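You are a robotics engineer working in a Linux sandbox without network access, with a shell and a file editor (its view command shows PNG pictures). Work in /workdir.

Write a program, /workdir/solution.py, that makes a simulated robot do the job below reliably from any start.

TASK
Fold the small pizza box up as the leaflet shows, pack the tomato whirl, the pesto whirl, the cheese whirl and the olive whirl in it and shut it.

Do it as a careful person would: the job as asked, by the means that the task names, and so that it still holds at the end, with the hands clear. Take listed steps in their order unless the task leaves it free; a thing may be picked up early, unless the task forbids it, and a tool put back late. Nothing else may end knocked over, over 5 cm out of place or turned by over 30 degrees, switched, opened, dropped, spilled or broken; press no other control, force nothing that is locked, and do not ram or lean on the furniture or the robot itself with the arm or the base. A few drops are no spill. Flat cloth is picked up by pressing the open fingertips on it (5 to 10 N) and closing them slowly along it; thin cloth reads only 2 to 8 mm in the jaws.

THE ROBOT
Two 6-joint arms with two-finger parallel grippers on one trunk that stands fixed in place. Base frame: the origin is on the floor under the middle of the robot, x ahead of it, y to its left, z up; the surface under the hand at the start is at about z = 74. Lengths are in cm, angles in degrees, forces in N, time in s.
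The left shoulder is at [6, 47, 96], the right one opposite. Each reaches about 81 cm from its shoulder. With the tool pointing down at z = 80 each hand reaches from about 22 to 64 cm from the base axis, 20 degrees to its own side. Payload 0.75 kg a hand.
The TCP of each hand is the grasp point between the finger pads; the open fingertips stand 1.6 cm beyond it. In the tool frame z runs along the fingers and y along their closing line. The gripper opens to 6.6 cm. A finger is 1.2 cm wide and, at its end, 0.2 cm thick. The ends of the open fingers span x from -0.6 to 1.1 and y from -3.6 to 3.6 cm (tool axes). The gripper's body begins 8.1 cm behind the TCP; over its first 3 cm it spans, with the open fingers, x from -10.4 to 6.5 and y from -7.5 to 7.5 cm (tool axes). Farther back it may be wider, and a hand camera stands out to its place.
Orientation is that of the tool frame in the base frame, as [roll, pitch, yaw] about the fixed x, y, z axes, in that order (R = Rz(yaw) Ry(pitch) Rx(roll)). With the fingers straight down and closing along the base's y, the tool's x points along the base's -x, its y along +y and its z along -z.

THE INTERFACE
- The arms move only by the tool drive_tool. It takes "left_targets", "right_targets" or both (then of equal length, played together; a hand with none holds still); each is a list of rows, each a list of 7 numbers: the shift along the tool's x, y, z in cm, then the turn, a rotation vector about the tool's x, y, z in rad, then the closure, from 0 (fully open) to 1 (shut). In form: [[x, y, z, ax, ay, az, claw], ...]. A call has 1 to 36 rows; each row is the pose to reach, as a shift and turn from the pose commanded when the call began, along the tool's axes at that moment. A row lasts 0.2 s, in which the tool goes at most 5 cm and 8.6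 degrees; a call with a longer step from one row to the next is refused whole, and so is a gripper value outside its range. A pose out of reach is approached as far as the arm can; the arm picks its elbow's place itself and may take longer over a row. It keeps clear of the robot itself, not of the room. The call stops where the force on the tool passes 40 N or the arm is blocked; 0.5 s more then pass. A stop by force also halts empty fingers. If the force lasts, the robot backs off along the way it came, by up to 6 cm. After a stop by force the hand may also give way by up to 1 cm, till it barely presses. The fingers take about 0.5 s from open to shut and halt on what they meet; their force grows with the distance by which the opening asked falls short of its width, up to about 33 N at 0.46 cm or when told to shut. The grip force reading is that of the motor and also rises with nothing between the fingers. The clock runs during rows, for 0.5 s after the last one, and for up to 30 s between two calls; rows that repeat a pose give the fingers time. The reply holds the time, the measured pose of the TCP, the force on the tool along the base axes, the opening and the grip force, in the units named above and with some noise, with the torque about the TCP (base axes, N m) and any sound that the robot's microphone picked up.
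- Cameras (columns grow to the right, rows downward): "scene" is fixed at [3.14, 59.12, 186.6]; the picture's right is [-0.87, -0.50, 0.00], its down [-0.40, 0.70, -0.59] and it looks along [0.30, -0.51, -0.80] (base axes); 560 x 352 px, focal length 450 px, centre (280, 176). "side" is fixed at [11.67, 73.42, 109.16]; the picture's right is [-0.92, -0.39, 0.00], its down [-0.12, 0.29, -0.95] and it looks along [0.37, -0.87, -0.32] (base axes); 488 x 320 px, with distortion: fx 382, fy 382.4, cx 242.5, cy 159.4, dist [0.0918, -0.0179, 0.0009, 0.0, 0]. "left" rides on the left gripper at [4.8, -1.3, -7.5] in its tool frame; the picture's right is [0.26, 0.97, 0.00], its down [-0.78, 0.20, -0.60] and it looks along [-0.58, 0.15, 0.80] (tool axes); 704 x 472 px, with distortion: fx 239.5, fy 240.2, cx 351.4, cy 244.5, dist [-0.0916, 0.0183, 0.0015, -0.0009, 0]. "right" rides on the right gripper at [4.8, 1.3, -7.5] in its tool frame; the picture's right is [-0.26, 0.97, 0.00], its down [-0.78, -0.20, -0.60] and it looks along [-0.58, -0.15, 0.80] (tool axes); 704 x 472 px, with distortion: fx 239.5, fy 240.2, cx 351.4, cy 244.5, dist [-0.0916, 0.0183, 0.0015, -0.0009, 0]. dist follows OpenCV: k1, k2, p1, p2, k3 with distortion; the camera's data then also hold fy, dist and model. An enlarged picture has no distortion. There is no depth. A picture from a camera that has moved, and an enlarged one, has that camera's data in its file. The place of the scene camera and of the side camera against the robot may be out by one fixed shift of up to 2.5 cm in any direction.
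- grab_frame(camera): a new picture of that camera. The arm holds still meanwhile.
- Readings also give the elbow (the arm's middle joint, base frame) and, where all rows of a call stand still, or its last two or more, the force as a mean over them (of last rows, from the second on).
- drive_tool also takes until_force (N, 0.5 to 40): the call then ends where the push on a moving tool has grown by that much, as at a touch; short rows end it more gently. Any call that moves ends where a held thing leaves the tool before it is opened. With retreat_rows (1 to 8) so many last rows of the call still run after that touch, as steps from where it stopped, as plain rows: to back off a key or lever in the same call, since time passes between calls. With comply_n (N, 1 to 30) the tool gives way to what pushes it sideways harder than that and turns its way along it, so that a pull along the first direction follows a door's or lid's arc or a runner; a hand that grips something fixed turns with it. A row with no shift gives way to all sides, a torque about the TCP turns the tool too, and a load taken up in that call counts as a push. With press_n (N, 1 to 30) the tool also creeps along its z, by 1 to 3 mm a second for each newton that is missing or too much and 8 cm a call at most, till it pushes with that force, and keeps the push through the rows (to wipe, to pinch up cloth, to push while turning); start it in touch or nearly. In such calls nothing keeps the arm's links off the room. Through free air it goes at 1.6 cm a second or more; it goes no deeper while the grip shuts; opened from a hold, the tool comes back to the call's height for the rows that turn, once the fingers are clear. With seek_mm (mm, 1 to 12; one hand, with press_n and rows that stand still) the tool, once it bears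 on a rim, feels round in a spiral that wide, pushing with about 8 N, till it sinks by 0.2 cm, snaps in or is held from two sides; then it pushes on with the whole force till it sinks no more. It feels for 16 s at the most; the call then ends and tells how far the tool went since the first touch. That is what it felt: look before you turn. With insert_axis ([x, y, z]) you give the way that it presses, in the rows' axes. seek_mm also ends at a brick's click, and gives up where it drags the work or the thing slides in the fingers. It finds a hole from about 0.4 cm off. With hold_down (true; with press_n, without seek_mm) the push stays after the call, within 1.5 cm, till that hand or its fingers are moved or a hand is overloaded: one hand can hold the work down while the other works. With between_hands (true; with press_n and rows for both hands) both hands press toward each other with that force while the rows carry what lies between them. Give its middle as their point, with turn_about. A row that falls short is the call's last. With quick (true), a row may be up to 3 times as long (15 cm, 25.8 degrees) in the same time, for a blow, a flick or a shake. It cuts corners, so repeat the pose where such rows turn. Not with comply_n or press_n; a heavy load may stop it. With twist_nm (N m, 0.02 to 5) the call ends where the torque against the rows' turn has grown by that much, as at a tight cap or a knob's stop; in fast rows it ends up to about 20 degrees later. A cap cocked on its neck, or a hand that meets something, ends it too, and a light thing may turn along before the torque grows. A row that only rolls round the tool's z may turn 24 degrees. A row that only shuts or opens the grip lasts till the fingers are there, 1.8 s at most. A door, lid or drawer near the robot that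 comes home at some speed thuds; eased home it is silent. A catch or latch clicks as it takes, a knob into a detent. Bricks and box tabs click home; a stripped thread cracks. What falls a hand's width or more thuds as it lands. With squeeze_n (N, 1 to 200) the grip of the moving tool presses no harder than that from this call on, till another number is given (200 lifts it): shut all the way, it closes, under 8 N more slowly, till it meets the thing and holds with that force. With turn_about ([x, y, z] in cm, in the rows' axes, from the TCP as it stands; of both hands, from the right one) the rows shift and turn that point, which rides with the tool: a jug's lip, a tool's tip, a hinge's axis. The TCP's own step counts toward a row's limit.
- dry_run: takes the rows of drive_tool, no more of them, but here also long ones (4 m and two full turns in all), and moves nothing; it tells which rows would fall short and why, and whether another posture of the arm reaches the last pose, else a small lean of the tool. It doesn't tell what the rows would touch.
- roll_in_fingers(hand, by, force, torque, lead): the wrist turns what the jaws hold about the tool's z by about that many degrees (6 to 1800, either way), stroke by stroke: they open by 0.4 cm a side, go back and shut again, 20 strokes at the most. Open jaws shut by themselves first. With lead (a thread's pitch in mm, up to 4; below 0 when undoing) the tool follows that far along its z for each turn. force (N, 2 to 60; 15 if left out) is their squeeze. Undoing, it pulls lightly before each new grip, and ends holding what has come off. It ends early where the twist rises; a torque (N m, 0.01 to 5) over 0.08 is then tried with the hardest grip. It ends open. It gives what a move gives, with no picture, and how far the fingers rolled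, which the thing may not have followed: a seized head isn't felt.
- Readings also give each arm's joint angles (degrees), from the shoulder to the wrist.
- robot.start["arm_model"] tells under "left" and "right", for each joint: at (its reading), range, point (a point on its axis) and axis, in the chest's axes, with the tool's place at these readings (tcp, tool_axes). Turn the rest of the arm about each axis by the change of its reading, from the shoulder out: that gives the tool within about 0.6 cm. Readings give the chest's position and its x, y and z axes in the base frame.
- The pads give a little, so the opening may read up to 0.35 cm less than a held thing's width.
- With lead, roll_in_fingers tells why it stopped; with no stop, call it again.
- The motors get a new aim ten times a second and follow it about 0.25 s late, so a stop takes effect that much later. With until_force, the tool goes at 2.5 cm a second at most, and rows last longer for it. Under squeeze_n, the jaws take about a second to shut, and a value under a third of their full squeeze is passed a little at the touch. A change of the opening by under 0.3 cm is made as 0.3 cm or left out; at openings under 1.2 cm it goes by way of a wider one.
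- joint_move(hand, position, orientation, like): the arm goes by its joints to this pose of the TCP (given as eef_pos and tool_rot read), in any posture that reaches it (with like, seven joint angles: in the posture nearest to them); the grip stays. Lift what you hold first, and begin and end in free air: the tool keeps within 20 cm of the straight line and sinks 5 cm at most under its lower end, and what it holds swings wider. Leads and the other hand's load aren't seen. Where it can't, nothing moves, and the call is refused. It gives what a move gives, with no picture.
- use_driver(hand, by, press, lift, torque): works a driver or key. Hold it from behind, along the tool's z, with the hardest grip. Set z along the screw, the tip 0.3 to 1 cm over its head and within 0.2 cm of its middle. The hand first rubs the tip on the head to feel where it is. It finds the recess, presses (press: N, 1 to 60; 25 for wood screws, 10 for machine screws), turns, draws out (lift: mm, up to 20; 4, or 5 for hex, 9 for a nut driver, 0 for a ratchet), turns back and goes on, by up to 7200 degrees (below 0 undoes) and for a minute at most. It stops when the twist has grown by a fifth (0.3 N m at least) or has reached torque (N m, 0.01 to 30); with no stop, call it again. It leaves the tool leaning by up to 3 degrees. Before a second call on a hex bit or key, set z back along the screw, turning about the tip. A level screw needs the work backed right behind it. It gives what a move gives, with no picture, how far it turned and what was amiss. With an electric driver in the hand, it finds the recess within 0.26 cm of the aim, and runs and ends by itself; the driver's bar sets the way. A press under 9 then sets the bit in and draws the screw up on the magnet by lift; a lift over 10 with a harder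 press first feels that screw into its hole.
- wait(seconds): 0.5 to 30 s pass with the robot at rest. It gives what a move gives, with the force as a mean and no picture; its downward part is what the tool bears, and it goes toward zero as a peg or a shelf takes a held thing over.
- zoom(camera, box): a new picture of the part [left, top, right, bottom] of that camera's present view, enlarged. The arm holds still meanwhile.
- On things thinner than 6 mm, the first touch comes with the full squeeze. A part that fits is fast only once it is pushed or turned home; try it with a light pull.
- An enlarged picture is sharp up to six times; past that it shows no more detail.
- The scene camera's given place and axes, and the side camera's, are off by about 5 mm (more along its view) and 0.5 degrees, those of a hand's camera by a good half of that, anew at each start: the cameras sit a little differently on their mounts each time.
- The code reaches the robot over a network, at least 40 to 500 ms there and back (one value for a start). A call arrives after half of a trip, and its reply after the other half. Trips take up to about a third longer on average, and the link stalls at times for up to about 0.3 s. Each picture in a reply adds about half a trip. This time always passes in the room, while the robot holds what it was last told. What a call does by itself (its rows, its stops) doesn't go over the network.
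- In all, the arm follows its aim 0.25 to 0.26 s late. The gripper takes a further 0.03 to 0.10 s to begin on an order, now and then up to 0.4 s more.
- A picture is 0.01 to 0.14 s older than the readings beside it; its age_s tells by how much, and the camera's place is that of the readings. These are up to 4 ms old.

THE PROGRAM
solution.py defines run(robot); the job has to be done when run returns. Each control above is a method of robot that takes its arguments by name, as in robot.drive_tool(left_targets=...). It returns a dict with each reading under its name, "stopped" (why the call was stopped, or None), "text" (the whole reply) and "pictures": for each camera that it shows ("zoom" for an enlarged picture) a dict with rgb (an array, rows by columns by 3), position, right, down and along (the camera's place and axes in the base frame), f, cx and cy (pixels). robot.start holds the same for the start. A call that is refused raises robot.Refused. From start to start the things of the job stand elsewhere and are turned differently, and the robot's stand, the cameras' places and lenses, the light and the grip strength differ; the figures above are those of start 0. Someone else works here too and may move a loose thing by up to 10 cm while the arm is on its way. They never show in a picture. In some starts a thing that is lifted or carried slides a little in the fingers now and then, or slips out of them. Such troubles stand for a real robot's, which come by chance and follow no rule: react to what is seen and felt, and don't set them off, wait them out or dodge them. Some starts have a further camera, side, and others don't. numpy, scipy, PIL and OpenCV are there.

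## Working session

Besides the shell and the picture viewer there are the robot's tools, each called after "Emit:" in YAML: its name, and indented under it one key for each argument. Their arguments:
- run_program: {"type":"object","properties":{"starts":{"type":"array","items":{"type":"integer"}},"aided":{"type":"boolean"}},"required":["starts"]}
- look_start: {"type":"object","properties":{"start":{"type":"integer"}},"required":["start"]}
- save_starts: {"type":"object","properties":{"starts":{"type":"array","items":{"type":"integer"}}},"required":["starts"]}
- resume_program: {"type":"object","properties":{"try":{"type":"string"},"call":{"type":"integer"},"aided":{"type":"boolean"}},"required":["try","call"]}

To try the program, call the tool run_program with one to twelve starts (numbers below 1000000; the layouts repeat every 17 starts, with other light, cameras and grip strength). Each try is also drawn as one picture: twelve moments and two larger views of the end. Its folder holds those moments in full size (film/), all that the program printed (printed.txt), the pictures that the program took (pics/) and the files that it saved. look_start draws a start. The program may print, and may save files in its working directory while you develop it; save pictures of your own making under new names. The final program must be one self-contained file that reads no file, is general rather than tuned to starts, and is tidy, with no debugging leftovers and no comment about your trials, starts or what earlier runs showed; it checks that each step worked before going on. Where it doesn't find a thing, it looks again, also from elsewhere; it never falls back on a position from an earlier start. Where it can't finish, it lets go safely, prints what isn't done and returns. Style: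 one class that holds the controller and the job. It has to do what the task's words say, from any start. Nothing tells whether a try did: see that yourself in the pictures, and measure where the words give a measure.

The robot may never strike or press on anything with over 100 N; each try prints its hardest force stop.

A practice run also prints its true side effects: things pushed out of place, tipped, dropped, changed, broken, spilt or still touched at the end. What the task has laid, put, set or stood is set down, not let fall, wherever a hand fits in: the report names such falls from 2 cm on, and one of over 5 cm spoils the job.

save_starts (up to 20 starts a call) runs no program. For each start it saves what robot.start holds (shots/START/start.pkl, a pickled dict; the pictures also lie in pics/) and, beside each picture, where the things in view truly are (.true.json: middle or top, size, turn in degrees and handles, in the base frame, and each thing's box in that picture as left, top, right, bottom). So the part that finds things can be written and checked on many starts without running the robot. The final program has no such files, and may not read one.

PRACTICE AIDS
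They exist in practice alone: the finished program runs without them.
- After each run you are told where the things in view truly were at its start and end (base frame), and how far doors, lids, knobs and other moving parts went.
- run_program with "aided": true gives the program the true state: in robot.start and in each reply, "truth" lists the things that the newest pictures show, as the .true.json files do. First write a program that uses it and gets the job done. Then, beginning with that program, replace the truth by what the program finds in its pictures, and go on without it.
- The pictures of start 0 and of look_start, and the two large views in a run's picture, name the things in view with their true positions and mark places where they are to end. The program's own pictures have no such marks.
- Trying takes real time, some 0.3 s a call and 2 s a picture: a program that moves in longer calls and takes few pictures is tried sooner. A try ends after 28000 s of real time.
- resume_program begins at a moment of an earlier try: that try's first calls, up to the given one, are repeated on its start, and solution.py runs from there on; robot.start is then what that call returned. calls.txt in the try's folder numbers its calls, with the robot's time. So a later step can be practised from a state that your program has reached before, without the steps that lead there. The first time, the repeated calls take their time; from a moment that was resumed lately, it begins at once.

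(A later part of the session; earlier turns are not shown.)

```bash
cd /workdir && cat p5_pack.py dev.py e2.py solution.py ed.py build.sh
```

```text
    # ------------------------------------------------------------------ packing

    def bearing(self, point):
        """The azimuth of a point from the right shoulder."""
        return np.degrees(np.arctan2(*(point - self.arms["right"].points[0])[1::-1]))

    def leaning(self, tip, toward, lean, gap=None):
        """The hand leant toward an azimuth, with level jaws and its camera underneath."""
        return self.goal(tip, self.pointing(toward, lean, toward), gap)

    def lean_for(self, tip, toward):
        """The smallest lean at which the right hand reaches a point with room to spare."""
        for lean in range(0, 55, 5):
            wrist = tip - HAND * self.pointing(toward, lean, toward)[:, 2]
            if np.linalg.norm(wrist - self.arms["right"].points[1]) < REACH - 1:
                break
        return lean

    def clearance(self, goal):
        """How far the gripper's body stays from the box in a pose."""
        return np.linalg.norm((goal.tip + (BODY - TIP) @ goal.frame.T)[:, None] - self.outline(), axis=2).min()

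    def is_packed(self, whirl):
        return np.abs(self.in_box(whirl.top)[:2]).max() < 7

    def loose_whirls(self, count):
        """Look from one place after another till this many whirls are seen outside the box."""
        found = []
        for x, y in ([] if self.tray is None else [self.tray[:2] - [3, 0]]) + [(40, -34), (50, -20), (46, -6), (32, -22)]:
            seen = self.whirls(self.overlook("right", x, y), (x + 4, y), 26)
            found += [whirl for whirl in seen if not self.is_packed(whirl)
                      and all(np.linalg.norm(whirl.top - other.top) > 4.5 for other in found)]
            if len(found) >= count:
                break
        if not found:
            raise Stuck("no whirl is to be seen")
        return sorted(found, key=lambda whirl: -whirl.score)[:count]

    def packed_whirls(self):
        """Look into the box from above."""
        self.travel("right", self.leaning(self.spot(2, 2, 15), self.yaw + ENTRY, 15, OPEN), 2)
        view = self.take("right")
        if not self.locate(view):
            raise Stuck("the box isn't where it was expected")
        return [whirl for whirl in self.whirls(view, self.spot(0, 0), 10) if self.is_packed(whirl)]

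    def carry(self, *goals, **options):
        return self.move("right", *goals, carrying=True, **options) and self.opening("right") > 4.2

    def pick(self, top, toward, lean):
        """Take up the whirl that was seen here. False if it isn't in the jaws afterwards."""
        for _ in range(4):
            self.travel("right", self.leaning(top + 6 * UP, toward, lean, OPEN), 0.4)
            seen = [whirl.top for whirl in self.whirls(self.take("right"), top, 12)]
            if not seen:
                return False
            expected, top = top, min(seen, key=lambda point: np.linalg.norm(point - top))
            if np.linalg.norm(top - expected) > 4:
                return False
            if np.linalg.norm(top - expected) < 1.5:
                break
        grip = self.leaning(top - 1.6 * UP, toward, lean)
        self.settle("right", self.leaning(top + 1.2 * UP, toward, lean))
        self.go("right", grip, step=0.8)
        self.go("right", self.goal(gap=0), hold=7, squeeze_n=4)
        ring = np.array([self.rot(UP, angle) @ [WHIRL_RADIUS + 0.4, 0, 0] for angle in range(0, 360, 30)])
        self.arms["right"].held = np.vstack([ring + 1.9 * UP, ring - 0.9 * UP]) @ grip.frame + TIP
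        return 4.4 < self.opening("right") < 5.7 and self.carry(self.goal(top + 2.6 * UP))

    def set_down(self, goal):
        """Lower the whirl in the jaws to this pose, let go and rise."""
        self.carry(self.goal(goal.tip + 1.6 * UP, goal.frame), goal, step=0.8, hold=1)
        self.arms["right"].gap = self.opening("right")
        self.go("right", self.goal(gap=6.1, rest=3), self.goal(goal.tip + 2.6 * UP), self.goal(goal.tip + 11 * UP, gap=OPEN),
                step=1.5)

    def put(self, place, lean):
        """Carry the whirl in the jaws low round the lid, and set it down at a place in the box."""
        def at(x, y, height):
            return self.leaning(self.spot(x, y, height), self.yaw + ENTRY, lean)

        tip, frame = self.pose("right")
        (x, y, z), wide = self.in_box(tip), -16 - 7 * np.sin(np.radians(lean))
        corners = [(x, max(y, 39)), (wide, max(y, 39))] if y > 8 and x > -9 else [(wide, y)] if y > 8 else []
        path = [self.goal(tip, frame), *[at(*corner, z) for corner in corners]]
        path += [at(wide, 4, z), at(wide, 4, 7.5)] if corners else [at(x, y, 7.5)]
        if not self.carry(*path):
            return
        for _ in range(3):
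            above = at(*place, 7.5)
            if not self.carry(above):
                return
            if not self.locate(self.take("right")):
                if self.carry(*path[::-1]):
                    self.set_down(self.goal(tip - 4.2 * UP, frame))
                raise Stuck("the box isn't where it was expected")
            if np.linalg.norm(at(*place, 7.5).tip - above.tip) < 1.5:
                break
        self.settle("right", at(*place, 6.5))
        self.set_down(at(*place, 0.9))
        self.disturb(0.3, 1)

    def fetch(self, top, place):
        """Move a whirl to a place in the box, with the hand at the same lean at both ends."""
        entry, radial = self.yaw + ENTRY, self.bearing(top)
        lean = max(self.lean_for(self.spot(*place, 6.5), entry), self.lean_for(top + 3 * UP, radial))
        turns = [turn for turn in radial + np.arange(-90, 91, 15) if self.lean_for(top + 3 * UP, turn) <= lean]
        turn = max(turns, key=lambda turn: min(self.clearance(self.leaning(top - 1.6 * UP, turn, lean)), 6)
                   - abs(self.wrap(turn - entry)) / 60)
        try:
            if self.pick(top, turn, lean):
                self.put(place, lean)
        finally:
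            self.arms["right"].held = None

    def pack(self):
        """Pack the tomato, the pesto, the cheese and the olive whirl, told apart by their colours."""
        order = {4: lambda whirl: -whirl.red, 3: lambda whirl: whirl.red + 0.4 * whirl.light}
        packed = []
        for _ in range(10):
            self.arrange((35, 5), right=[self.leaning(self.spot(*place, 6.5), self.yaw + ENTRY, 25) for place in PLACES])
            packed = self.packed_whirls()
            if len(packed) >= len(PLACES):
                return
            room = [min([np.linalg.norm(self.in_box(whirl.top)[:2] - place) for whirl in packed] + [5]) for place in PLACES]
            loose = self.loose_whirls(len(PLACES) - len(packed))
            self.fetch(min(loose, key=order.get(len(loose), lambda whirl: -whirl.light)).top, PLACES[np.argmax(room)])
        raise Stuck(f"only {len(packed)} whirls are in the box")

    # ------------------------------------------------------------------ the job

    def steps_of_job(self):
        """Each step: what it does, how, and the creases and shapes that are in doubt if it goes wrong."""
        def both(part):
            return [f"{side} {part}" for side in SIDES]

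        return [("find the blank and the whirls", self.find_things, [], ()),
                ("fold up the sides", self.fold_sides, both("side"), ()),
                ("fold in the front ears", lambda: self.fold_ears("front"), both("front ear"), ()),
                ("raise the front wall", self.stand_front, [], SHAPES[:5]),
                ("fold in the back ears", lambda: self.fold_ears("back"), both("back ear"), ()),
                ("roll the front wall in", self.roll_front, both("side") + both("back ear"), SHAPES[3:]),
                ("square the back ears", self.square_ears, both("back ear"), ()),
                ("fold the wings", self.fold_wings, both("wing"), ()),
                ("fold the flap", self.fold_flap, ["flap"], ()),
                ("raise the back wall", self.stand_back, ["back"], ()),
                ("pack the whirls", self.pack, [], ()),
                ("shut the lid", self.shut, [], LIDS)]

    def withdraw(self):
        """Let go with both hands and take them away from the box."""
        for hand in HANDS:
            with suppress(Stuck, self.robot.Refused):
                self.back_off(hand)
        for hand in HANDS:
            with suppress(Stuck, self.robot.Refused):
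                self.park(hand)

    def attempt(self, name, step, creases, shapes):
        """Do a step; after trouble let go, find the box again and go on from what is seen."""
        for retry in range(4):
            try:
                if retry:
                    for crease in creases:
                        self.expect(crease, self.angle(crease), 20)
                    self.disturb(2, 6, 2)
                    self.find_box(48, shapes)
                step()
                return True
            except (Stuck, self.robot.Refused) as trouble:
                print(f"Trying to {name}: {trouble}.")
                self.withdraw()
        return False

    def run(self):
        steps = self.steps_of_job()
        while steps and self.attempt(*steps[0]):
            steps.pop(0)
        self.withdraw()
        print("Not done: " + "; ".join(step[0] for step in steps) + "." if steps else "The box is packed and shut.")

import os,sys,pickle,time,traceback,inspect
os.environ.setdefault('OPENBLAS_NUM_THREADS','1')
from job import *
np.set_printoptions(suppress=True,precision=2,linewidth=220)
NM={'front wall':'front','wall top':'top','inner wall':'inner','back wall':'back','lid flap':'flap','right lid wing':'right wing','left lid wing':'left wing'}
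def short(n): return ''.join(w[0] for w in n.split()) if ' ' in n else n[:2]
class Link:
    def __init__(s,r,n=0): s.r=r; s.start=r.start; s.n=n; s.T={}; s.fresh={}; s.note(r.start); s.Refused=r.Refused; s.t=0
    def note(s,o):
        s.fresh={}
        for t in o.get('truth',[]):
            n=t['name'].replace('small pizza box','').strip(); s.fresh[NM.get(n,n) or 'box']=t
        s.T.update(s.fresh); s.t=o.get('time_s',getattr(s,'t',0))
    def __getattr__(s,k):
        f=getattr(s.r,k)
        def g(**a):
            o=f(**a); s.n+=1; s.note(o)
            ex=[l[:170] for l in o['text'].split('\n') if not l.startswith(('left_','right_','time_s','chest','left joints','right joints','stops so far'))]
            if ex and k=='drive_tool': print('   !!',s.n,[e[:110] for e in ex])
            return o
        return g
class Dev(PizzaBoxJob):
    def __init__(s,robot,state=None):
        if not isinstance(robot,Off): sys.stdout=open('log.txt','w',buffering=1)
        if state:
            s.table=s.tray=None; s.clicks=0; s.limit=60.5
            s.__dict__.update(pickle.load(open(state if state[0]=='/' else '/workdir/runs/'+state,'rb'))); s.robot=Link(robot,s.calls); s.robot.T={**s.T,**s.robot.T}; s.build_blank()
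            for a in s.arms.values(): a.gain=getattr(a,'gain',.9); a.held=getattr(a,'held',None)
        else: super().__init__(Link(robot))
        s.dump=True; s.told={}
    def save(s,name):
        s.calls=s.robot.n; s.T=s.robot.T; s.reading={k:v for k,v in s.reading.items() if k!='pictures'}
        pickle.dump({k:v for k,v in s.__dict__.items() if k not in('robot','sheet')},open(name+'.pkl','wb')); print('SAVED',name,'at call',s.calls)
    def tr(s,all=False):
        T=s.robot.T; b=T.get('box'); now={short(n):round(t['now']) for n,t in T.items() if 'now' in t}
        if b: now['@']=f"{b['centre'][0]},{b['centre'][1]},{b['yaw']%360:.0f}"+(f" tilt{b['tilt']}" if b['tilt'] else '')
        o={k:v for k,v in now.items() if (all and v!=0) or (v!=s.told.get(k,0) if k=='@' else abs(v-s.told.get(k,0))>1)}; s.told.update(o)
        return ' '.join(f'{k}={v}' for k,v in o.items())
    def draw(s,view,state):
        im=view.rgb.copy(); e=s.edges(view,state,np.ones(15,bool),3)
        if e:
            for uv,l,f in zip(e.pixels,e.like.max(1),e.free):
                if f: cv2.circle(im,tuple(np.round(uv*8).astype(int)),10,(0,255,0) if l>.35 else (255,0,0),-1,cv2.LINE_AA,3)
        return im
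    def fit(s,view,starts=()):
        f=super().fit(view,starts); s.fits.append(f); return f
    def locate(s,view,shapes=(),reach=12,swing=36):
        k=dict(reach=reach,swing=swing)
        pri=(s.state.copy(),s.spread.copy()); s.fits=[]; ok=super().locate(view,shapes,**k); T=s.robot.fresh
        f=next((f for f in s.fits if f.state is s.state),None) or max(s.fits,key=lambda f:f.evidence); st=f.state
        b=s.robot.T.get('box'); e=f"({st[12]-b['centre'][0]:.1f},{st[13]-b['centre'][1]:.1f},{s.wrap(st[17]-b['yaw']):.0f})" if b else ''
        sd=np.sqrt(np.diag(s.spread))
        a=' '.join(f"{short(n)}={st[18+i]:.0f}"+(f"/{T[n]['now']:.0f}" if n in T else '') for n,i in s.index.items() if i and(pri[1][18+i,18+i]>36 or(shapes and n in shapes[0])or(n in T and abs(T[n]['now']-st[18+i])>7)))
        print(f" {s.robot.n} look {view.hand[0]} {'ok' if ok else 'FAIL'} {f.evidence:.0f}/{f.amount:.0f} {[round(f.evidence) for f in s.fits] if len(s.fits)>1 else ''} box {st[12]:.1f},{st[13]:.1f},{st[17]:.0f} e{e} {a}")
        if s.dump:
            cv2.imwrite(f'v{s.robot.n:03d}.jpg',s.draw(view,st)[:,:,::-1],[1,80]); s.fits=[]
            pickle.dump((pri,shapes,k,{k:v for k,v in s.reading.items() if k!='pictures'},view.hand,{h:(a.mount,a.cast,a.held) for h,a in s.arms.items()},T,{**s.pic,'rgb':cv2.imencode('.png',s.pic['rgb'])[1]}),open(f'v{s.robot.n:03d}.pk','wb'))
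        return ok
    def prepare(s,hand,picture):
        s.pic=picture; return super().prepare(hand,picture)
    def save(s,name):
        s.calls=s.robot.n; s.T=s.robot.T; s.reading={k:v for k,v in s.reading.items() if k!='pictures'}
        pickle.dump({k:v for k,v in s.__dict__.items() if k not in('robot','sheet','pic','fits')},open(name+'.pkl','wb')); print('SAVED',name,'at call',s.calls)
    def move(s,h,*goals,**k):
        ok=super().move(h,*goals,**k); f=sys._getframe(1)
        while f.f_code.co_name in('go','carry','lift'): f=f.f_back
        tag=f.f_code.co_name; ch=s.tr()
        if tag in('settle','travel') and ok and not ch: return ok
        tip,R=s.pose(h); a=s.arms[h]; aim=s.forward(h,a.aim+s.state[OFFSETS[h]])[0]; B=s.rot(UP,s.yaw); v=lambda x,n:','.join(f'{c:.{n}f}' for c in x)
        print(f"   {s.robot.n} {tag} {h[0]}{'' if ok else ' STOP'} at {v(s.in_box(tip),1)} e {v((tip-aim)@B,1)} w{s.opening(h):.1f}/{a.gap:.1f} g{s.reading[h+'_grip_force']:.0f} F{v(s.reading[h+'_force'],0)} | {ch}")
        return ok
    def bring(s,place):
        print(' ',s.robot.n,'bring',np.round(s.state[[12,13,17]],1),'->',place); super().bring(place)
    def attempt(s,name,step,creases,shapes):
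        i=[x[0] for x in s.steps_of_job()].index(name); ok=super().attempt(name,step,creases,shapes)
        print(f"== {i} {name}: {'ok' if ok else 'FAILED'} t={s.robot.t:.0f} | {s.tr(True)}"); s.save(f's{i}'); return ok
    def do(s,a,b=99):
        for st in s.steps_of_job()[a:b+1]:
            if not s.attempt(*st): return False
        if b==99: s.withdraw()
        return True
    def snap(s,name,p=None,r=10,cam='side'):
        if not hasattr(s,'cams'): s.cams={}
        if cam not in s.cams: s.cams[cam]={k:v for k,v in s.robot.grab_frame(camera=cam)['pictures'][cam].items()}
        c=s.cams[cam]; d=(s.spot(0,0,3) if p is None else p)-c['position']; z=d@c['along']; u=c['cx']+c['f']*(d@c['right'])/z; v=c['cy']+c['f']*(d@c['down'])/z; w=c['f']*r/z; H,W=c['rgb'].shape[:2]
        o=s.robot.zoom(camera=cam,box=[int(x) for x in np.clip([u-1.5*w,v-w,u+1.5*w,v+w],0,[W,H,W,H])]); cv2.imwrite(name+'.png',o['pictures']['zoom']['rgb'][:,:,::-1])
    def whirls(s,view,middle,reach):
        F=PizzaBoxJob.whirls(s,view,middle,reach); W={k[:3]:np.array(t['centre']) for k,t in s.robot.T.items() if 'whirl' in k}; o=[]; im=view.rgb.copy()
        for f in F:
            k=min(W,key=lambda k:np.linalg.norm((W[k]-f.top)[:2])) if W else ''
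            o.append(f"{k} {f.score:.2f} {np.round((f.top-(W[k] if W else 0))[:2],1)}")
            a=np.linspace(0,6.28,24)
            for uv in s.project(view,s.camera(view,s.state),f.top+2.6*np.c_[np.cos(a),np.sin(a),0*a]): cv2.circle(im,tuple(np.round(uv).astype(int)),1,(0,255,255),-1)
        print(f" {s.robot.n} whirls",' | '.join(o))
        if s.dump: cv2.imwrite(f'w{s.robot.n:03d}.jpg',im[:,:,::-1],[1,80])
        return F
    def find_table(s,views):
        super().find_table(views); near=lambda y:next((x for x in np.arange(5,60,.5) if (s.table@[x,y,1]).max()<0),-1)
        print('  table near edge at y=-10,5,20,35:',[float(near(y)) for y in(-10,5,20,35)],'left end',max([y for y in range(70) if (s.table@[42,y,1]).max()<0]),'tray',s.tray)
def guard(f):
    def run(robot):
        try: f(robot)
        except Exception as e: print(''.join(l for l in traceback.format_exc().splitlines(True) if '^^' not in l and '~~' not in l)[-900:])
    return run
class Off:
    offline=1; Refused=Exception
    def __init__(s,n):
        import json
        s.start=pickle.load(open(f'/workdir/shots/{n}/start.pkl','rb')); s.start['truth']=[t for c in s.start['pictures'] for t in json.load(open(f'/workdir/shots/{n}/pics/000_{c}.true.json'))['things']]
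def replay(path,start=7):
    d=Dev(Off(start%17)); d.dump=False; pri,shapes,k,d.reading,hand,arms,T,pic=pickle.load(open(path,'rb')); d.state,d.spread=pri[0].copy(),pri[1].copy()
    st=os.path.dirname(path)+'/s0.pkl'
    if os.path.exists(st): d.arms=pickle.load(open(st,'rb'))['arms']
    for h,(m,c,held) in arms.items(): d.arms[h].mount,d.arms[h].cast,d.arms[h].held=m,c,held
    d.robot.fresh=T; d.robot.T=T; return d,d.prepare(hand,{**pic,'rgb':cv2.imdecode(pic['rgb'],1)}),shapes,k
from dev import *
def catch(s,job,d):
    hand=job.hand; inside=OPEN-job.width; t0=job.tilt; job.tilt+=d; press=15; skim=0.95
    above=s.jaws(job, inside - 0.5, -7, OPEN, 1.8); inside+=0.4
    landing = [s.jaws(job, inside - 0.9, -7, OPEN, skim+0.057*d, rest=1), s.jaws(job, inside, -7, OPEN, skim+0.057*d), s.jaws(job, inside, -4.5, OPEN, 0.5, press)]
    tilts = np.r_[np.linspace(-4.5, 1, 9), 2,3.7,5]
    pinch = [s.jaws(job, inside - shut / 4, tilt, OPEN - shut / 2, max(CARD, -0.115 * tilt), press, OPEN - 1.2 * shut) for tilt, shut in zip(tilts, np.interp(tilts, (-5, 0), (0, 1)))]
    s.settle(hand, above)
    ok=s.move(hand, *landing, step=0.4, turn=2); p=s.in_box(s.pose(hand)[0]); ok=ok and s.move(hand, *pinch, squeeze_n=9,hold=1)
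    w=s.opening(hand); a=s.robot.T[job.panel]['now']
    print('RES',job.panel,f'd={d} ok={ok} land x={abs(p[0]):.2f} z={p[2]-job.lift:.2f} w={w:.1f} ang={a:.0f}')
    s.let_go(job,inside-(OPEN-w)/2,5); job.tilt=t0
def test(s):
    s.do(0,0)
    W=[s.job("right", f"{side} wing", (7.7 * sign, 24), sign, 4.3) for side, sign in SIDES.items()]
    S=[s.job("left", f"{side} side", (8.15 * sign, -2), -sign, 5.1) for side, sign in SIDES.items()]
    for job in W+S:
        for k,d in enumerate((0,-1.5,1.5,-3,3)):
            s.arrange((38,14) if job in W else (40,17), **{job.hand:s.fold_poses(job)})
            job.lift=job.tilt=0
            s.hover(job.hand, lambda: s.jaws(job, 1.5, 0, OPEN, 9))
            s.feel_level(job,OPEN-job.width-0.7); print('RES',job.panel,f'lift {job.lift:.2f} tilt {job.tilt:.1f}')
            catch(s,job,d); s.disturb()
import sys
sys.path.insert(0,'/workdir')
from e2 import *
@guard
def run(robot): test(Dev(robot))
def sub(f,a,b,n=1):
    f='/workdir/'+f; s=open(f).read(); assert s.count(a)>=1,(f,a); assert n==0 or s.count(a)==n,(f,a,s.count(a)); open(f,'w').write(s.replace(a,b))
def swap(f,start,end,new):
    f='/workdir/'+f; s=open(f).read(); i=s.index(start); j=s.index(end,i+1); open(f,'w').write(s[:i]+new+s[j:])
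cd /workdir; cat p0_head.py p1_arm.py p2_box.py p3_see.py p4_job.py p5_pack.py p9_tail.py > job.py
```

```bash
cd /workdir && sed -n 240,365p p4_job.py
```

```text
        name, y = f"{side} {end} ear", 12.6 if end == "back" else -12.6
        point = self.placed(name, (SIDES[side] * 10.6, y), {name: angle, f"{side} side": wall})[0]
        across = flip * self.placed(name, (0, 0), {name: angle, f"{side} side": 90})[1][:, 2]
        return self.goal(point + lift * UP, np.c_[np.cross(UP, across), across, -UP], gap)

    def fold_ear(self, side, end, target):
        """Take an ear between the left hand's fingers and turn it well past square."""
        name, rest = f"{side} {end} ear", 0.6 * (target - 12)
        flip = min((1, -1), key=lambda flip: self.strain(
            "left", [self.fork(side, end, flip, angle, 0) for angle in (0, 50, 100, 150)]))
        self.expect(name, self.angle(name), 7)
        for _ in range(4):
            self.hover("left", lambda: self.fork(side, end, flip, self.angle(name), OPEN, 8))
            first, wall = self.angle(name), self.angle(f"{side} side")
            if first > 72:
                return
            self.settle("left", self.fork(side, end, flip, first, 4, 4.5, wall))
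            self.go("left", self.fork(side, end, flip, first, 4, 0, wall), self.fork(side, end, flip, first, 0.6), step=1, hold=3)
            self.go("left", *[self.fork(side, end, flip, angle, 0.6) for angle in np.linspace(first, target, 18)], hold=2)
            self.go("left", *[self.fork(side, end, flip, angle, 0.6) for angle in np.linspace(target, rest, 8)],
                    self.fork(side, end, flip, rest, 2.5), self.goal(rest=2), self.fork(side, end, flip, rest, 2.5, 8))
            self.expect(name, rest - 6, 15)
            self.disturb(0.3, 1, 3)
        raise Stuck(f"the {name} doesn't stay in")

    def fold_ears(self, end):
        forks = [self.fork(side, end, 1, angle, 0) for side in SIDES for angle in (0, 70, 150)]
        self.arrange((38, 17), left=forks, right=[self.pinning("right", 24, press=1)])
        self.pin("right", 24)
        for side in SIDES:
            self.fold_ear(side, end, 152 if end == "front" else 156)
        self.lift("right")

    def round_corner(self, side, angle, flip, height=3.2):
        """One fingertip outside the side wall and the other behind its back ear, with the ear at this angle."""
        sign, sine, cosine = SIDES[side], np.sin(np.radians(angle)), np.cos(np.radians(angle))
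        room = np.interp(angle, (60, 80, 105, 170), (1.1, 1.0, 0.25, 0.15))
        anvil = self.spot(sign * (8.15 + room), np.interp(angle, (60, 150), (6.6, 4.2)), height)
        pusher = self.spot(sign * (8.15 - 4.1 * sine + room * cosine), 8.33 + 4.1 * cosine + room * sine, height)
        across = flip * self.unit(pusher - anvil)
        return self.goal((anvil + pusher) / 2, np.c_[np.cross(UP, across), across, -UP],
                         min(np.linalg.norm(pusher - anvil), OPEN))

    def square_ear(self, side):
        """Squeeze a back ear flat against its side wall, so that it stays square."""
        name = f"{side} back ear"
        for pinches in range(4):
            self.arrange((38, 18), left=[self.round_corner(side, angle, 1) for angle in (65, 170)])
            flip = min((1, -1), key=lambda flip: self.strain("left", [self.round_corner(side, angle, flip) for angle in (65, 170)]))
            self.hover("left", lambda: self.round_corner(side, 62, flip, 12))
            if pinches and self.angle(name) > 90 - 4 * pinches:
                return
            first = np.clip(self.angle(name) - 15, 55, 70)
            self.settle("left", self.round_corner(side, first, flip, 6.5))
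            self.go("left", self.round_corner(side, first, flip), step=1)
            goals = [self.round_corner(side, angle, flip) for angle in np.linspace(first, 178, 16)]
            self.move("left", *goals, hold=2)
            self.go("left", *goals[::-2], goals[0], self.round_corner(side, first, flip, 12))
            self.expect(name, 90, 8)
            self.disturb(2, 4)
        raise Stuck(f"the {name} doesn't stay square")

    def square_ears(self):
        for side in SIDES:
            self.square_ear(side)

    # ------------------------------------------------------------------ the front wall

    def outer_tip(self, inside, height, roll, width=OPEN, push=(0, 0), rest=0):
        """The left hand astride the front crease, placed by its outer fingertip, which pushes inward and down."""
        goal = self.jaws(self.job("left", "front", (0, -8.65), 1), inside + width * np.cos(np.radians(roll)), roll, width,
                         height - width * np.sin(np.radians(roll)), rest=rest)
        goal.finger, goal.push = width / 2, self.way(0, push[0], -push[1])
        return goal

    def astride(self, inner, outer, press=0.0, rest=0):
        """The left hand with its two fingertips at these places, each given as (inside the front crease, height)."""
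        inward, up = np.subtract(inner, outer)
        goal = self.outer_tip(*outer, -np.degrees(np.arctan2(up, inward)), np.hypot(inward, up), (0, press), rest)
        goal.finger = 0
        return goal

    def on_strip(self, reach, *angles):
        """A place on the outside of the inner wall, as (inside the front crease, height), at these angles."""
        point, turn = self.placed("inner", (0, -14.5 - reach), zip(STRIP, angles))
        return self.in_box(point - CARD / 2 * turn[:, 2])[1:] + [8.65, 0]

    def look_at_strip(self, shapes):
        self.hover("left", lambda: self.outer_tip(-7, 12, -25), shapes)

    def curl_strip(self):
        """Lift the flat strip's edge off the table with a fingertip that bears hard on it."""
        self.settle("left", self.outer_tip(-11.7, 1.2, -6))
        self.go("left", self.outer_tip(-11.7, 0, -6, push=(0, 6), rest=1), self.outer_tip(-10.85, 0, -6, push=(14, 5), rest=1), step=0.4)
        goals = []
        for angle in np.radians(np.linspace(5, 46, 7)):
            slant = max(angle - 0.25, 0)
            goals.append(self.outer_tip(-5.5 - 5.35 * np.cos(angle), 5.35 * np.sin(angle), -6,
                                        push=(15 * np.cos(slant), 15 * np.sin(slant))))
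        self.move("left", *goals, step=0.7)
        self.go("left", self.outer_tip(-11.7, 4.5, -6), self.outer_tip(-11.7, 8, -6))

    def raise_strip(self):
        """Take the strip's raised edge up on the outer finger's pad."""
        inside, height = self.on_strip(5)
        low = max(height - 1.5, 0.35 * height)
        self.settle("left", self.outer_tip(inside - 1.2, height + 1, -10))
        path = [(inside - 1.2, low), (inside + 0.7, low), (-9.7, 1.6), (-9.2, 2.8), (-8.1, 4.9), (-6.4, 6.8), (-4.2, 8.2),
                (-1.8, 8.9), (0.5, 8.9)]
        self.move("left", *[self.outer_tip(*point, -10) for point in path], step=0.6)
        self.go("left", self.outer_tip(-4, 9.5, -10), self.outer_tip(-8, 10, -10), self.outer_tip(-9, 14, -10))

    def push_front(self):
        """Push the front wall upright once, so that it stays half raised."""
        def behind_wall(angle, clear=0.0):
            sine, cosine = np.sin(np.radians(angle)), np.cos(np.radians(angle))
            return self.outer_tip(-4 * cosine - CARD / 2 * sine - clear, 4 * sine, -25)

        first = self.angle("front")
        self.settle("left", self.outer_tip(*(self.on_strip(5) + [-2, 1]), -25))
        self.go("left", behind_wall(first, 2.5), step=1.5)
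        self.move("left", *[behind_wall(angle) for angle in np.linspace(first, 92, 5)], step=0.6, hold=2)
        self.go("left", behind_wall(60), behind_wall(45, 1), self.outer_tip(-7, 12, -25), step=1.5)

    def stand_front(self):
        """Work the strip up off the table in stages while the right hand holds the base down."""
```

```bash
cd /workdir && cat p2_box.py p3_see.py
```

```text
    # ------------------------------------------------------------------ the box

    def build_blank(self):
        """The panels, a map of which one covers each spot of the flat blank, and points along their edges."""
        panels = [(name, parent, crease, out, np.array(half + [(-x, y) for x, y in half[::-1]], float))
                  for name, parent, crease, out, half in SPINE]
        for side, sign in SIDES.items():
            flip = np.array([sign, 1.0])
            panels += [(f"{side} {name}", f"{side} side" if parent == "side" else parent, flip * crease, flip * out,
                        flip * outline) for name, parent, crease, out, outline in PAIRS]
        self.index = {panel[0]: i for i, panel in enumerate(panels)}
        self.parent = [self.index.get(panel[1], -1) for panel in panels]
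        self.crease = np.array([[*panel[2], CARD / 2] for panel in panels])
        self.outward = np.array([[*panel[3], 0.0] for panel in panels])
        self.hinge = np.cross(self.outward, UP)
        self.carried = np.zeros((len(panels), len(panels)), bool)
        self.sheet = np.full((1200, 600), -1, np.int16)
        for i, panel in enumerate(panels):
            cv2.fillPoly(self.sheet, [np.round((panel[4] + [15, 22]) * 320).astype(np.int32)], i, shift=4)
            if i:
                self.carried[i] = self.carried[self.parent[i]]
                self.carried[i, i] = True
        loops = [(i, panel[4], 1) for i, panel in enumerate(panels)]
        loops += [(0, np.array(SLOT) * [sign, 1], -1) for sign in SIDES.values()]
        rows = []
        for i, corners, solid in loops:
            following = np.roll(corners, -1, 0)
            way = solid * np.sign(np.sum(corners[:, 0] * following[:, 1] - corners[:, 1] * following[:, 0]))
            for start, end in zip(corners, following):
                length, along = np.linalg.norm(end - start), self.unit(end - start)
                out, count = way * np.array([along[1], -along[0]]), round(length / 0.7)
                for k in range(count):
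                    point = start + (k + 0.5) / count * (end - start)
                    other = self.panel_at(point + 0.08 * out)
                    fold = -1 if other < 0 else other if self.parent[other] == i else i if self.parent[i] == other else -1
                    rows.append([i, fold, *point, 0, *along, 0, *out, 0, length / count])
        rows = np.array(rows)
        self.rim = SimpleNamespace(panel=rows[:, 0].astype(int), fold=rows[:, 1].astype(int), point=rows[:, 2:5],
                                   along=rows[:, 5:8], out=rows[:, 8:11], length=rows[:, 11])

    def panel_at(self, flat):
        cell = np.clip(np.round((flat[..., :2] + [15, 22]) * 20), 0, [599, 1199]).astype(int)
        return self.sheet[cell[..., 1], cell[..., 0]]

    def panel_frames(self, state):
        """The turn and shift that take each panel from the flat blank to its place in the room."""
        roll, pitch, yaw = state[TURN]
        turns, shifts = [self.rot([roll, pitch, 0]) @ self.rot(UP, yaw)], [state[PLACE]]
        for i, angle in list(enumerate(state[FOLDS]))[1:]:
            parent = self.parent[i]
            turns.append(turns[parent] @ self.rot(self.hinge[i], angle))
            shifts.append(shifts[parent] + (turns[parent] - turns[i]) @ self.crease[i])
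        return np.array(turns), np.array(shifts)

    def outline(self):
        """Points along the edges of all panels, in the room."""
        turns, shifts = self.panel_frames(self.state)
        return np.einsum("nij,nj->ni", turns[self.rim.panel], self.rim.point) + shifts[self.rim.panel]

    @property
    def yaw(self):
        return self.state[TURN][2]

    def way(self, x, y, z=0.0):
        """A direction of the box frame in the room."""
        return self.rot(UP, self.yaw) @ [x, y, z]

    def spot(self, x, y, z=0.0):
        """A point of the box frame in the room."""
        return self.state[PLACE] + self.way(x, y, z)

    def in_box(self, point):
        """A point of the room in the box frame."""
        return (point - self.state[PLACE]) @ self.rot(UP, self.yaw)

    def placed(self, name, flat, angles=()):
        """Where a point of a panel is, and how the panel is turned, were these creases at these angles."""
        state = self.state.copy()
        for crease, angle in dict(angles).items():
            state[FOLDS.start + self.index[crease]] = angle
        turns, shifts = self.panel_frames(state)
        turn = turns[self.index[name]]
        return turn @ [*flat, CARD / 2] + shifts[self.index[name]], turn

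    def angle(self, *names):
        return sum(self.state[FOLDS][self.index[name]] for name in names)

    def expect(self, name, angle, doubt):
        """Forget what was seen of a crease."""
        i = FOLDS.start + self.index[name]
        self.state[i] = angle
        self.spread[i], self.spread[:, i] = 0, 0
        self.spread[i, i] = doubt ** 2

    def disturb(self, shift=1.0, turn=4.0, folds=0.7):
        """Allow for the box having been touched."""
        folds = folds * np.where(self.state[FOLDS][1:] > 5, 1, 0.2)
        self.spread += np.diag(np.r_[np.zeros(12), shift, shift, 0, 0, 0, turn, 0, folds] ** 2)

    # ------------------------------------------------------------------ seeing

    def take(self, hand):
        """A new picture of a hand's camera. The clearest view of the open fingers tells how the camera sits."""
        arm, picture = self.arms[hand], self.robot.grab_frame(camera=hand)["pictures"][hand]
        if arm.trust < 0.85 and self.opening(hand) > OPEN - 0.2:
            arm.trust, arm.mount = max((arm.trust, arm.mount), self.find_mount(self.prepare(hand, picture)),
                                       key=lambda fit: fit[0])
        return self.prepare(hand, picture)

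    def prepare(self, hand, picture):
        """A picture's colours and its camera's place on the tool."""
        joints = self.joints(hand)
        tip, frame = self.forward(hand, joints)[:2]
        axes = Rotation.from_matrix(np.array([picture[key] for key in ("right", "down", "along")]).T).as_matrix()
        logs = np.log(cv2.GaussianBlur(picture["rgb"].astype(np.float32), (0, 0), 0.7) + 6)
        view = SimpleNamespace(
            hand=hand, joints=joints, rgb=picture["rgb"], gap=self.opening(hand), size=np.array(logs.shape[1::-1]),
            seat=(np.array(picture["position"]) - tip) @ frame + TIP, sight=frame.T @ axes,
            focal=np.array([picture["f"], picture.get("fy") or picture["f"]]),
            centre=np.array([picture["cx"], picture["cy"]], float),
            lens=np.zeros(5) if picture.get("dist") is None else np.array(picture["dist"], float),
            light=logs.mean(2), warm=logs[..., 0] - logs[..., 2])
        arm = self.arms[hand]
        if arm.cast is None:
            arm.cast = np.clip(np.median(view.warm[-60:, np.r_[:90, -90:0]]), -0.15, 0.15)
        view.warm -= arm.cast
        view.card = np.clip((view.warm - np.interp(view.light, np.log([190, 230]), [0.12, 0.03])) / 0.1, 0, 1)
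        view.fingers = self.own_fingers(view)
        view.free = 1 - cv2.dilate(self.dark_parts(view) | view.fingers, np.ones((7, 7)))
        view.layers = np.dstack([view.light, view.warm, view.card, view.free]).astype(np.float32)
        return view

    @staticmethod
    def dark_parts(view):
        """Broad, dark and colourless patches: the arms and the tray."""
        dark = ((np.abs(cv2.blur(view.warm, (3, 3))) < 0.17) & (view.light < np.log(95))).astype(np.uint8)
        dark = cv2.morphologyEx(dark, cv2.MORPH_OPEN, np.ones((3, 3)))
        dark = cv2.morphologyEx(dark, cv2.MORPH_CLOSE, np.ones((5, 5)))
        count, patches = cv2.connectedComponents(dark)
        broad = np.zeros(count, np.uint8)
        broad[np.unique(patches[cv2.morphologyEx(dark, cv2.MORPH_OPEN, np.ones((15, 15))) > 0])] = 1
        return broad[patches]

    def own_fingers(self, view):
        mask = np.zeros(view.light.shape, np.uint8)
        camera = self.on_tool(view, self.arms[view.hand].mount)
        for sign in (1, -1):
            outer, first, second, inner = self.project(view, camera, (FINGER + [0, view.gap / 2, 0]) * [1, sign, 1])
            wedge = [first + 700 * self.unit(outer - first), first, second, second + 700 * self.unit(inner - second)]
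            cv2.fillConvexPoly(mask, np.round(wedge).astype(np.int32), 1)
        held = self.arms[view.hand].held
        if held is not None:
            cv2.fillConvexPoly(mask, cv2.convexHull(np.round(self.project(view, camera, held)).astype(np.int32)), 1)
        return mask

    def on_tool(self, view, mount):
        return view.seat + mount[:3], self.rot(mount[3:]) @ view.sight

    def camera(self, view, state):
        """Where the camera truly was, its axes, and the points and axes of the joints that carried it."""
        tip, frame, points, axes = self.forward(view.hand, view.joints + state[OFFSETS[view.hand]])
        seat, sight = self.on_tool(view, self.arms[view.hand].mount)
        return tip + frame @ (seat - TIP), frame @ sight, points, axes

    @staticmethod
    def project(view, camera, points):
        local = (points - camera[0]) @ camera[1]
        depth = np.maximum(local[..., 2], 0.05)
        x, y = local[..., 0] / depth, local[..., 1] / depth
        k1, k2, p1, p2, k3 = view.lens
        r = np.minimum(x * x + y * y, 6)
        bent = [x * k + 2 * p1 * x * y + p2 * (r + 2 * x * x), y * k + p1 * (r + 2 * y * y) + 2 * p2 * x * y]
        return np.stack(bent, -1) * view.focal + view.centre

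    @staticmethod
    def sample(layer, pixels):
        pixels = np.clip(pixels, -9, 9999).astype(np.float32)
        return cv2.remap(layer, pixels[..., 0], pixels[..., 1], cv2.INTER_LINEAR)

    def find_mount(self, view):
        """How the camera sits on the hand, from the outlines of the two open fingers."""
        points, tangents = [], []
        for sign in (1, -1):
            corners = (FINGER + [0, view.gap / 2, 0]) * [1, sign, 1]
            for start, end, count in zip(corners, corners[1:], (10, 4, 10)):
                points += [start + (k + 1) / (count + 1) * (end - start) for k in range(count)]
                tangents += [sign * (end - start)] * count
        points, tangents = np.array(points), np.array(tangents)
        grey, doubt, best = np.exp(view.light), np.array([0.35, 0.35, 0.45, 0.3, 0.3, 0.3]), (-1, None)
        for attempt in range(8):
            mount = self.random.normal(0, doubt) * (attempt > 0)
            for reach in (20, 14, 8, 5, 3, 2):
                pixels = self.project(view, self.on_tool(view, mount), points)
                along = self.unit(self.project(view, self.on_tool(view, mount), points + 0.01 * tangents) - pixels)
                normal, steps = along[:, ::-1] * [-1, 1], np.arange(-reach, reach + 0.1, 0.25)
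                profile = self.sample(grey, pixels[:, None] + steps[:, None] * normal[:, None])
                rise = (profile[:, 4:] - profile[:, :-4]) / (profile[:, :-4] + 20)
                miss, strength = steps[2:-2][rise.argmax(1)], np.clip(rise.max(1) / 0.15, 0, 1)
                slope = np.array([((self.project(view, self.on_tool(view, mount + 0.01 * unit), points) - pixels)
                                   * normal).sum(1) * 100 for unit in np.eye(6)]).T
                step = np.zeros(6)
                for _ in range(4):
                    weight = strength / (1 + ((slope @ step - miss) / (0.3 * reach)) ** 2)
                    step = np.linalg.solve(slope.T @ (slope * weight[:, None]) + np.diag(doubt ** -2),
                                           slope.T @ (weight * miss) - mount / doubt ** 2)
                mount = mount + step
            best = max(best, (weight.mean(), mount), key=lambda fit: fit[0])
        return best

    def edges(self, view, state, panels, reach):
        """Where these panels' edges should show, and how much like an edge the picture is across each."""
        rim, camera = self.rim, self.camera(view, state)
        turns, shifts = self.panel_frames(state)
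        eye = np.einsum("pij,pi->pj", turns, camera[0] - shifts)
        face = CARD * (eye[:, 2] > CARD / 2)
        fold = np.where(rim.fold >= 0, state[FOLDS][rim.fold], 0)
        i = np.flatnonzero(panels[rim.panel] & ((rim.fold < 0) | (fold > 25)))
        own = rim.panel[i]
        inset = face[own] / 2 * np.tan(np.radians(np.clip(fold[i], 0, 130)) / 2)
        flat = rim.point[i] + face[own, None] * UP - inset[:, None] * rim.out[i]
        points = np.einsum("nij,nj->ni", turns[own], flat) + shifts[own]
        pixels = self.project(view, camera, points)
        local = (points[None] - shifts[:, None]) @ turns - eye[:, None]
        part = (face - eye[:, 2])[:, None] / (local[..., 2] + 1e-9)
        hidden = self.panel_at(eye[:, None] + part[..., None] * local) == np.arange(len(turns))[:, None]
        hidden &= (part > 0) & ((1 - part) * np.linalg.norm(points - camera[0], axis=1) > 0.25)
        shown = ~hidden.any(0) & ((pixels > 4) & (pixels < view.size - 5)).all(1)
        if shown.sum() < 2:
            return None
        i, own, points, pixels = i[shown], own[shown], points[shown], pixels[shown]
        moves = np.stack([self.project(view, camera, points + 0.01 * unit) - pixels for unit in np.eye(3)], 2) * 100
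        along = np.einsum("nij,njk,nk->ni", moves, turns[own], rim.along[i]) * rim.length[i, None]
        normal = self.unit(along)[:, ::-1] * [1, -1]
        slope = np.einsum("ni,nij->nj", normal, moves)
        outward = np.sign(np.einsum("nj,njk,nk->n", slope, turns[own], rim.out[i]))[:, None]
        normal, slope, steps = normal * outward, slope * outward, np.arange(-reach - 3, reach + 4)
        line = pixels[:, None] + steps[:, None] * normal[:, None]
        profile = sum(self.sample(view.layers, line + k * along[:, None]) for k in (-0.3, 0, 0.3)) / 3
        change = np.linalg.norm(profile[:, 2:, :2] - profile[:, :-2, :2], axis=2) / 0.1
        middle = change[:, 2:-2]
        peak = np.clip(middle / (np.maximum(change[:, 1:-3], change[:, 3:-1]) + 1e-6), 0, 1) ** 4
        free = np.minimum(profile[:, :-6, 3], profile[:, 6:, 3]) > 0.99
        like = middle ** 2 / (1 + middle ** 2) * peak * (0.1 + 0.9 * profile[:, :-6, 2]) * free
        facing = (eye[own, 2] - CARD / 2) / np.linalg.norm(points - camera[0], axis=1)
        weight = np.minimum(np.linalg.norm(along, axis=1) / 10, 1) * np.minimum((facing / 0.12) ** 2, 1)
        return SimpleNamespace(own=own, points=points, pixels=pixels, slope=slope, like=like, steps=steps[3:-3],
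                               weight=weight, free=free[:, reach],
                               crease=rim.fold[i] >= 0, camera=camera, turns=turns, shifts=shifts)

    def agreement(self, view, state, panels, blur=1.5):
        """The evidence for these panels being there, and how much of their edges is in view."""
        edges = self.edges(view, state, panels, int(2 * blur) + 1)
        if edges is None:
            return 0.0, 0.0
        found = (edges.like * np.exp(-0.5 * (edges.steps / blur) ** 2)).max(1)
        weight = edges.weight * edges.free * np.where(edges.crease, 0.3, 1)
        return (weight * (found - 0.3)).sum(), weight.sum()

    def refine(self, view, state, panels, blurs):
        """Pull the model's edges onto the picture's, against what was known before."""
        prior = information = np.linalg.inv(self.spread)
        for blur in blurs:
            edges = self.edges(view, state, panels, int(2.5 * blur) + 1)
            if edges is None:
                break
            odds = edges.like * np.exp(-0.5 * (edges.steps / blur) ** 2)
            total = odds.sum(1) + 1e-9
            miss = odds @ edges.steps / total
            scatter = odds @ edges.steps ** 2 / total - miss ** 2
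            weight = 0.3 * edges.weight * total / (total + 0.3) / (scatter + 0.15 * blur ** 2 + 1)

            def swing(pivots, axes):
                arms = np.cross(edges.points[:, None] - pivots, edges.slope[:, None])
                return np.radians((arms * axes).sum(2))

            creases = np.einsum("pij,pj->pi", edges.turns, self.crease) + edges.shifts
            hinges = np.einsum("pij,pj->pi", edges.turns, self.hinge)
            slope = np.zeros((len(miss), len(state)))
            slope[:, OFFSETS[view.hand]] = -swing(*edges.camera[2:])
            slope[:, PLACE] = edges.slope
            slope[:, TURN] = swing(state[PLACE], np.eye(3))
            slope[:, FOLDS] = swing(creases, hinges) * self.carried[edges.own]
            step = np.zeros(len(state))
            for _ in range(3):
                robust = weight / (1 + ((slope @ step - miss) / (blur + 0.5)) ** 2)
                information = slope.T @ (slope * robust[:, None]) + prior
                step = np.linalg.solve(information, slope.T @ (robust * miss) + prior @ (self.state - state))
            state = state + step
        return state, information

    def surprise(self, state):
        change = state - self.state
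        return change @ np.linalg.solve(self.spread, change)

    def fit(self, view, starts=()):
        """The state that best explains a picture, how sure it is, and the evidence for it."""
        doubts = np.sqrt(np.diag(self.spread)[FOLDS])
        loose = doubts > 6
        firm = ~self.carried[:, loose].any(1)
        everything = np.ones(len(loose), bool)
        if not len(starts):
            root = np.linalg.cholesky(self.spread)
            starts = [self.state + root @ self.random.normal(0, 1.2, len(root)) * (k > 0) for k in range(8)]
        fits = []
        for k, start in enumerate(starts):
            start = np.r_[start[:FOLDS.start], self.state[FOLDS]]
            state = self.refine(view, start, firm, (16, 12, 9, 6, 4, 3, 2))[0]
            evidence, amount = self.agreement(view, state, firm)
            fits.append((evidence - 0.3 * self.surprise(state), state))
            if k >= 1 and max(fit[0] for fit in fits) > max(0.45 * amount, 25):
                break
        state = max(fits, key=lambda fit: fit[0])[1]
        for _ in range(2 if loose.sum() > 1 else 1):
            for i in np.flatnonzero(loose):
                later = loose & self.carried[:, i] & (np.arange(len(loose)) != i)
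                panels = self.carried[:, i] & ~self.carried[:, later].any(1)
                mean = self.state[FOLDS][i]
                angles = np.arange(0, min(mean + 4 * doubts[i], 180), 2.5)
                scores = []
                for angle in angles:
                    state[FOLDS.start + i] = angle
                    odd = np.log1p(((angle - mean) / doubts[i]) ** 2)
                    scores.append(self.agreement(view, state, panels, 2.5)[0] - 0.5 * odd)
                state[FOLDS.start + i] = angles[np.argmax(scores)]
        state, information = self.refine(view, state, everything, (3, 2.5, 2, 1.5, 1.2))
        evidence, amount = self.agreement(view, state, everything)
        return SimpleNamespace(state=state, spread=np.linalg.inv(information), evidence=evidence, amount=amount)

    def candidates(self, view, reach, swing):
        """Likely places of the box around the expected one, by the card's colour in and around its outline."""
        upright = np.r_[self.state[:12], 0, 0, self.state[PLACE][2], 0, 0, 0, self.state[FOLDS]]
        turns, shifts = self.panel_frames(upright)
        rim, pick = self.rim, np.flatnonzero(self.rim.fold < 0)[::3]
        points, signs = [], []
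        for offset in (-1.2, 1.2):
            flat, own = rim.point[pick] + offset * rim.out[pick], rim.panel[pick]
            placed = np.einsum("nij,nj->ni", turns[own], flat) + shifts[own]
            keep = (self.panel_at(flat) < 0) & (placed[:, 2] < shifts[0][2] + 1) if offset > 0 else own >= 0
            points.append(placed[keep])
            signs.append(np.full(keep.sum(), -np.sign(offset) / max(keep.sum(), 1)))
        points, signs = np.vstack(points), np.concatenate(signs)
        card = view.card * np.clip((0.95 - view.warm) / 0.15, 0, 1)
        layer = cv2.GaussianBlur(((2 * card - 1) * view.free).astype(np.float32), (0, 0), 3)
        grid = np.arange(-reach, reach + 0.1, 1.5)
        places = np.stack(np.meshgrid(grid, grid, [0.0]), -1).reshape(-1, 3) + [*self.state[PLACE][:2], 0]
        camera, found = self.camera(view, self.state), []
        for yaw in self.yaw + np.arange(-swing, swing + 0.1, 6):
            pixels = self.project(view, camera, points @ self.rot(UP, yaw).T + places[:, None])
            scores = self.sample(layer, pixels) @ signs
            found.append((scores.max(), *places[scores.argmax(), :2], yaw))
        starts = []
        for _, x, y, yaw in sorted(found, reverse=True)[:8]:
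            starts.append(self.state.copy())
            starts[-1][[PLACE.start, PLACE.start + 1, TURN.stop - 1]] = x, y, yaw
        return starts

    def locate(self, view, shapes=(), reach=12, swing=36):
        """Update the estimate from a picture, trying each of these shapes. False if the box isn't found."""
        self.spread[OFFSETS[view.hand], OFFSETS[view.hand]] += np.diag([0.1, 0.1, 0.15, 0.3, 0.3, 0.2]) ** 2
        self.disturb(0.05, 0.2, 0.1)
        known, fits = (self.state, self.spread), []
        for moved in (False, True):
            for shape in shapes or [{}]:
                self.state, self.spread = known[0].copy(), known[1].copy()
                for name, angle in shape.items():
                    self.expect(name, angle, min(2 + angle / 2, 5.9))
                if moved:
                    self.disturb(0.7 * reach, 0.6 * swing)
                fits.append((moved, self.fit(view, self.candidates(view, reach, swing) if moved else ())))
            best = max(fits, key=lambda fit: fit[1].evidence - 6 * fit[0])[1]
            if best.evidence >= max(0.35 * best.amount, 15):
                break
        found = best.evidence >= max(0.15 * best.amount, 8)
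        self.state, self.spread = (best.state, best.spread) if found else known
        self.state[FOLDS] = np.maximum(self.state[FOLDS], -0.5)
        return found

    def look(self, hand, shapes=()):
        if not self.locate(self.take(hand), shapes):
            raise Stuck("the box isn't where it was expected")

    def overlook(self, hand, x, y):
        """A picture from high above a point, with the camera looking nearly straight down."""
        self.travel(hand, self.goal(np.array([x, y, self.state[PLACE][2] + 25]), self.pointing(0, 25, 180), OPEN), 3)
        return self.take(hand)

    def find_box(self, swing, shapes=()):
        """Look for the box from one place after another, and give the picture that shows it."""
        for x, y in ((36, 14), (44, 24), (32, 28), (44, 6)):
            view = self.overlook("left", x, y)
            if self.locate(view, shapes, 27, swing):
                return view
        raise Stuck("the box isn't to be seen")

    def find_table(self, views):
        """The edges of the table around the blank, as outward normals and distances from the origin."""
        points = []
        for view in views:
            plane, logs, shown = self.from_above(view, self.state[PLACE], 40, self.state[PLACE][2], 0.5)
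            top = (logs[..., 0] - logs[..., 2] - self.arms[view.hand].cast < -0.15) & shown
            top = cv2.morphologyEx(top.astype(np.uint8), cv2.MORPH_OPEN, np.ones((5, 5)))
            blank = cv2.dilate((self.panel_at(self.in_box(plane)) >= 0).astype(np.uint8), np.ones((7, 7)))
            patches = cv2.connectedComponents(top | blank)[1]
            points.append(plane[(patches == patches[80, 80]) & (top > 0)])
        self.table = ConvexHull(np.vstack(points + [self.outline()])[:, :2]).equations

    def find_things(self):
        """Find the blank, the table and the tray."""
        first = self.take("left")
        self.locate(first, reach=27, swing=177)
        self.tray = np.mean([whirl.top for whirl in self.loose_whirls(len(PLACES))], 0)
        self.find_table([first, self.find_box(177)])
        self.limit = max(self.limit, self.outline()[:, 0].max() + 1)

    def from_above(self, view, middle, reach, height, pitch):
        """A picture laid on a level plane: the plane's points, their log colours, and which ones are in view."""
        grid = np.arange(-reach, reach + 0.01, pitch)
        plane = np.stack(np.broadcast_arrays(middle[0] + grid[:, None], middle[1] + grid, height), -1)
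        pixels = self.project(view, self.camera(view, self.state), plane)
        logs = np.log(self.sample(cv2.GaussianBlur(view.rgb.astype(np.float32), (0, 0), 0.7), pixels) + 6)
        return plane, logs, self.sample(1.0 - view.fingers, pixels) > 0.99

    def whirls(self, view, middle, reach):
        """The whirls around a point, best first: round, golden things with a rim and a spiral."""
        plane, logs, shown = self.from_above(view, middle, reach + 4, self.state[PLACE][2] + TRAY + WHIRL_HEIGHT, 0.15)
        shown = cv2.erode(shown.astype(np.float32), np.ones((5, 5)))
        x, y = np.mgrid[-28:29, -28:29] * 0.15
        radius, bearing = np.hypot(x, y), np.arctan2(y, x)

        def mean(layer, low, high, wave=1):
            ring = (radius >= low) & (radius < high)
            return (cv2.filter2D(layer * shown, -1, ring * wave / ring.sum())
                    / np.maximum(cv2.filter2D(shown, -1, ring / ring.sum()), 0.7))

        down, across = np.gradient(cv2.GaussianBlur(logs, (0, 0), 0.7), axis=(0, 1))
        energy = (down ** 2 + across ** 2).sum(2) + 0.04 ** 2
        straight, slanted = (down ** 2 - across ** 2).sum(2) / energy, 2 * (down * across).sum(2) / energy
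        spiral, rim = (mean(straight, low, high, np.cos(2 * bearing)) + mean(slanted, low, high, np.sin(2 * bearing))
                       for low, high in ((0.6, 2.2), (2.3, 2.9)))
        golden = np.clip(logs[..., :2].mean(2) - logs[..., 2] - 0.7 * self.arms[view.hand].cast, 0, 1)
        inner = mean(golden, 0, 2.5)
        score = (0.4 * spiral + 0.6 * rim + 0.5 * (inner - mean(golden, 3.4, 4.2))) * np.clip(inner / 0.4, 0, 1)
        found = []
        peaks = (score == cv2.dilate(score, np.ones((41, 41)))) & (score > 0.55)
        for i, j in np.argwhere(peaks[26:-26, 26:-26]) + 26:
            colours = logs[i - 11:i + 12, j - 11:j + 12].mean((0, 1))
            weight = np.maximum(score[i - 2:i + 3, j - 2:j + 3] - 0.9 * score[i, j], 0)[..., None]
            found.append(SimpleNamespace(top=(plane[i - 2:i + 3, j - 2:j + 3] * weight).sum((0, 1)) / weight.sum(), score=score[i, j],
                                         red=colours[0] - colours[1], light=colours[:2].mean()))
        return sorted(found, key=lambda whirl: -whirl.score)
```

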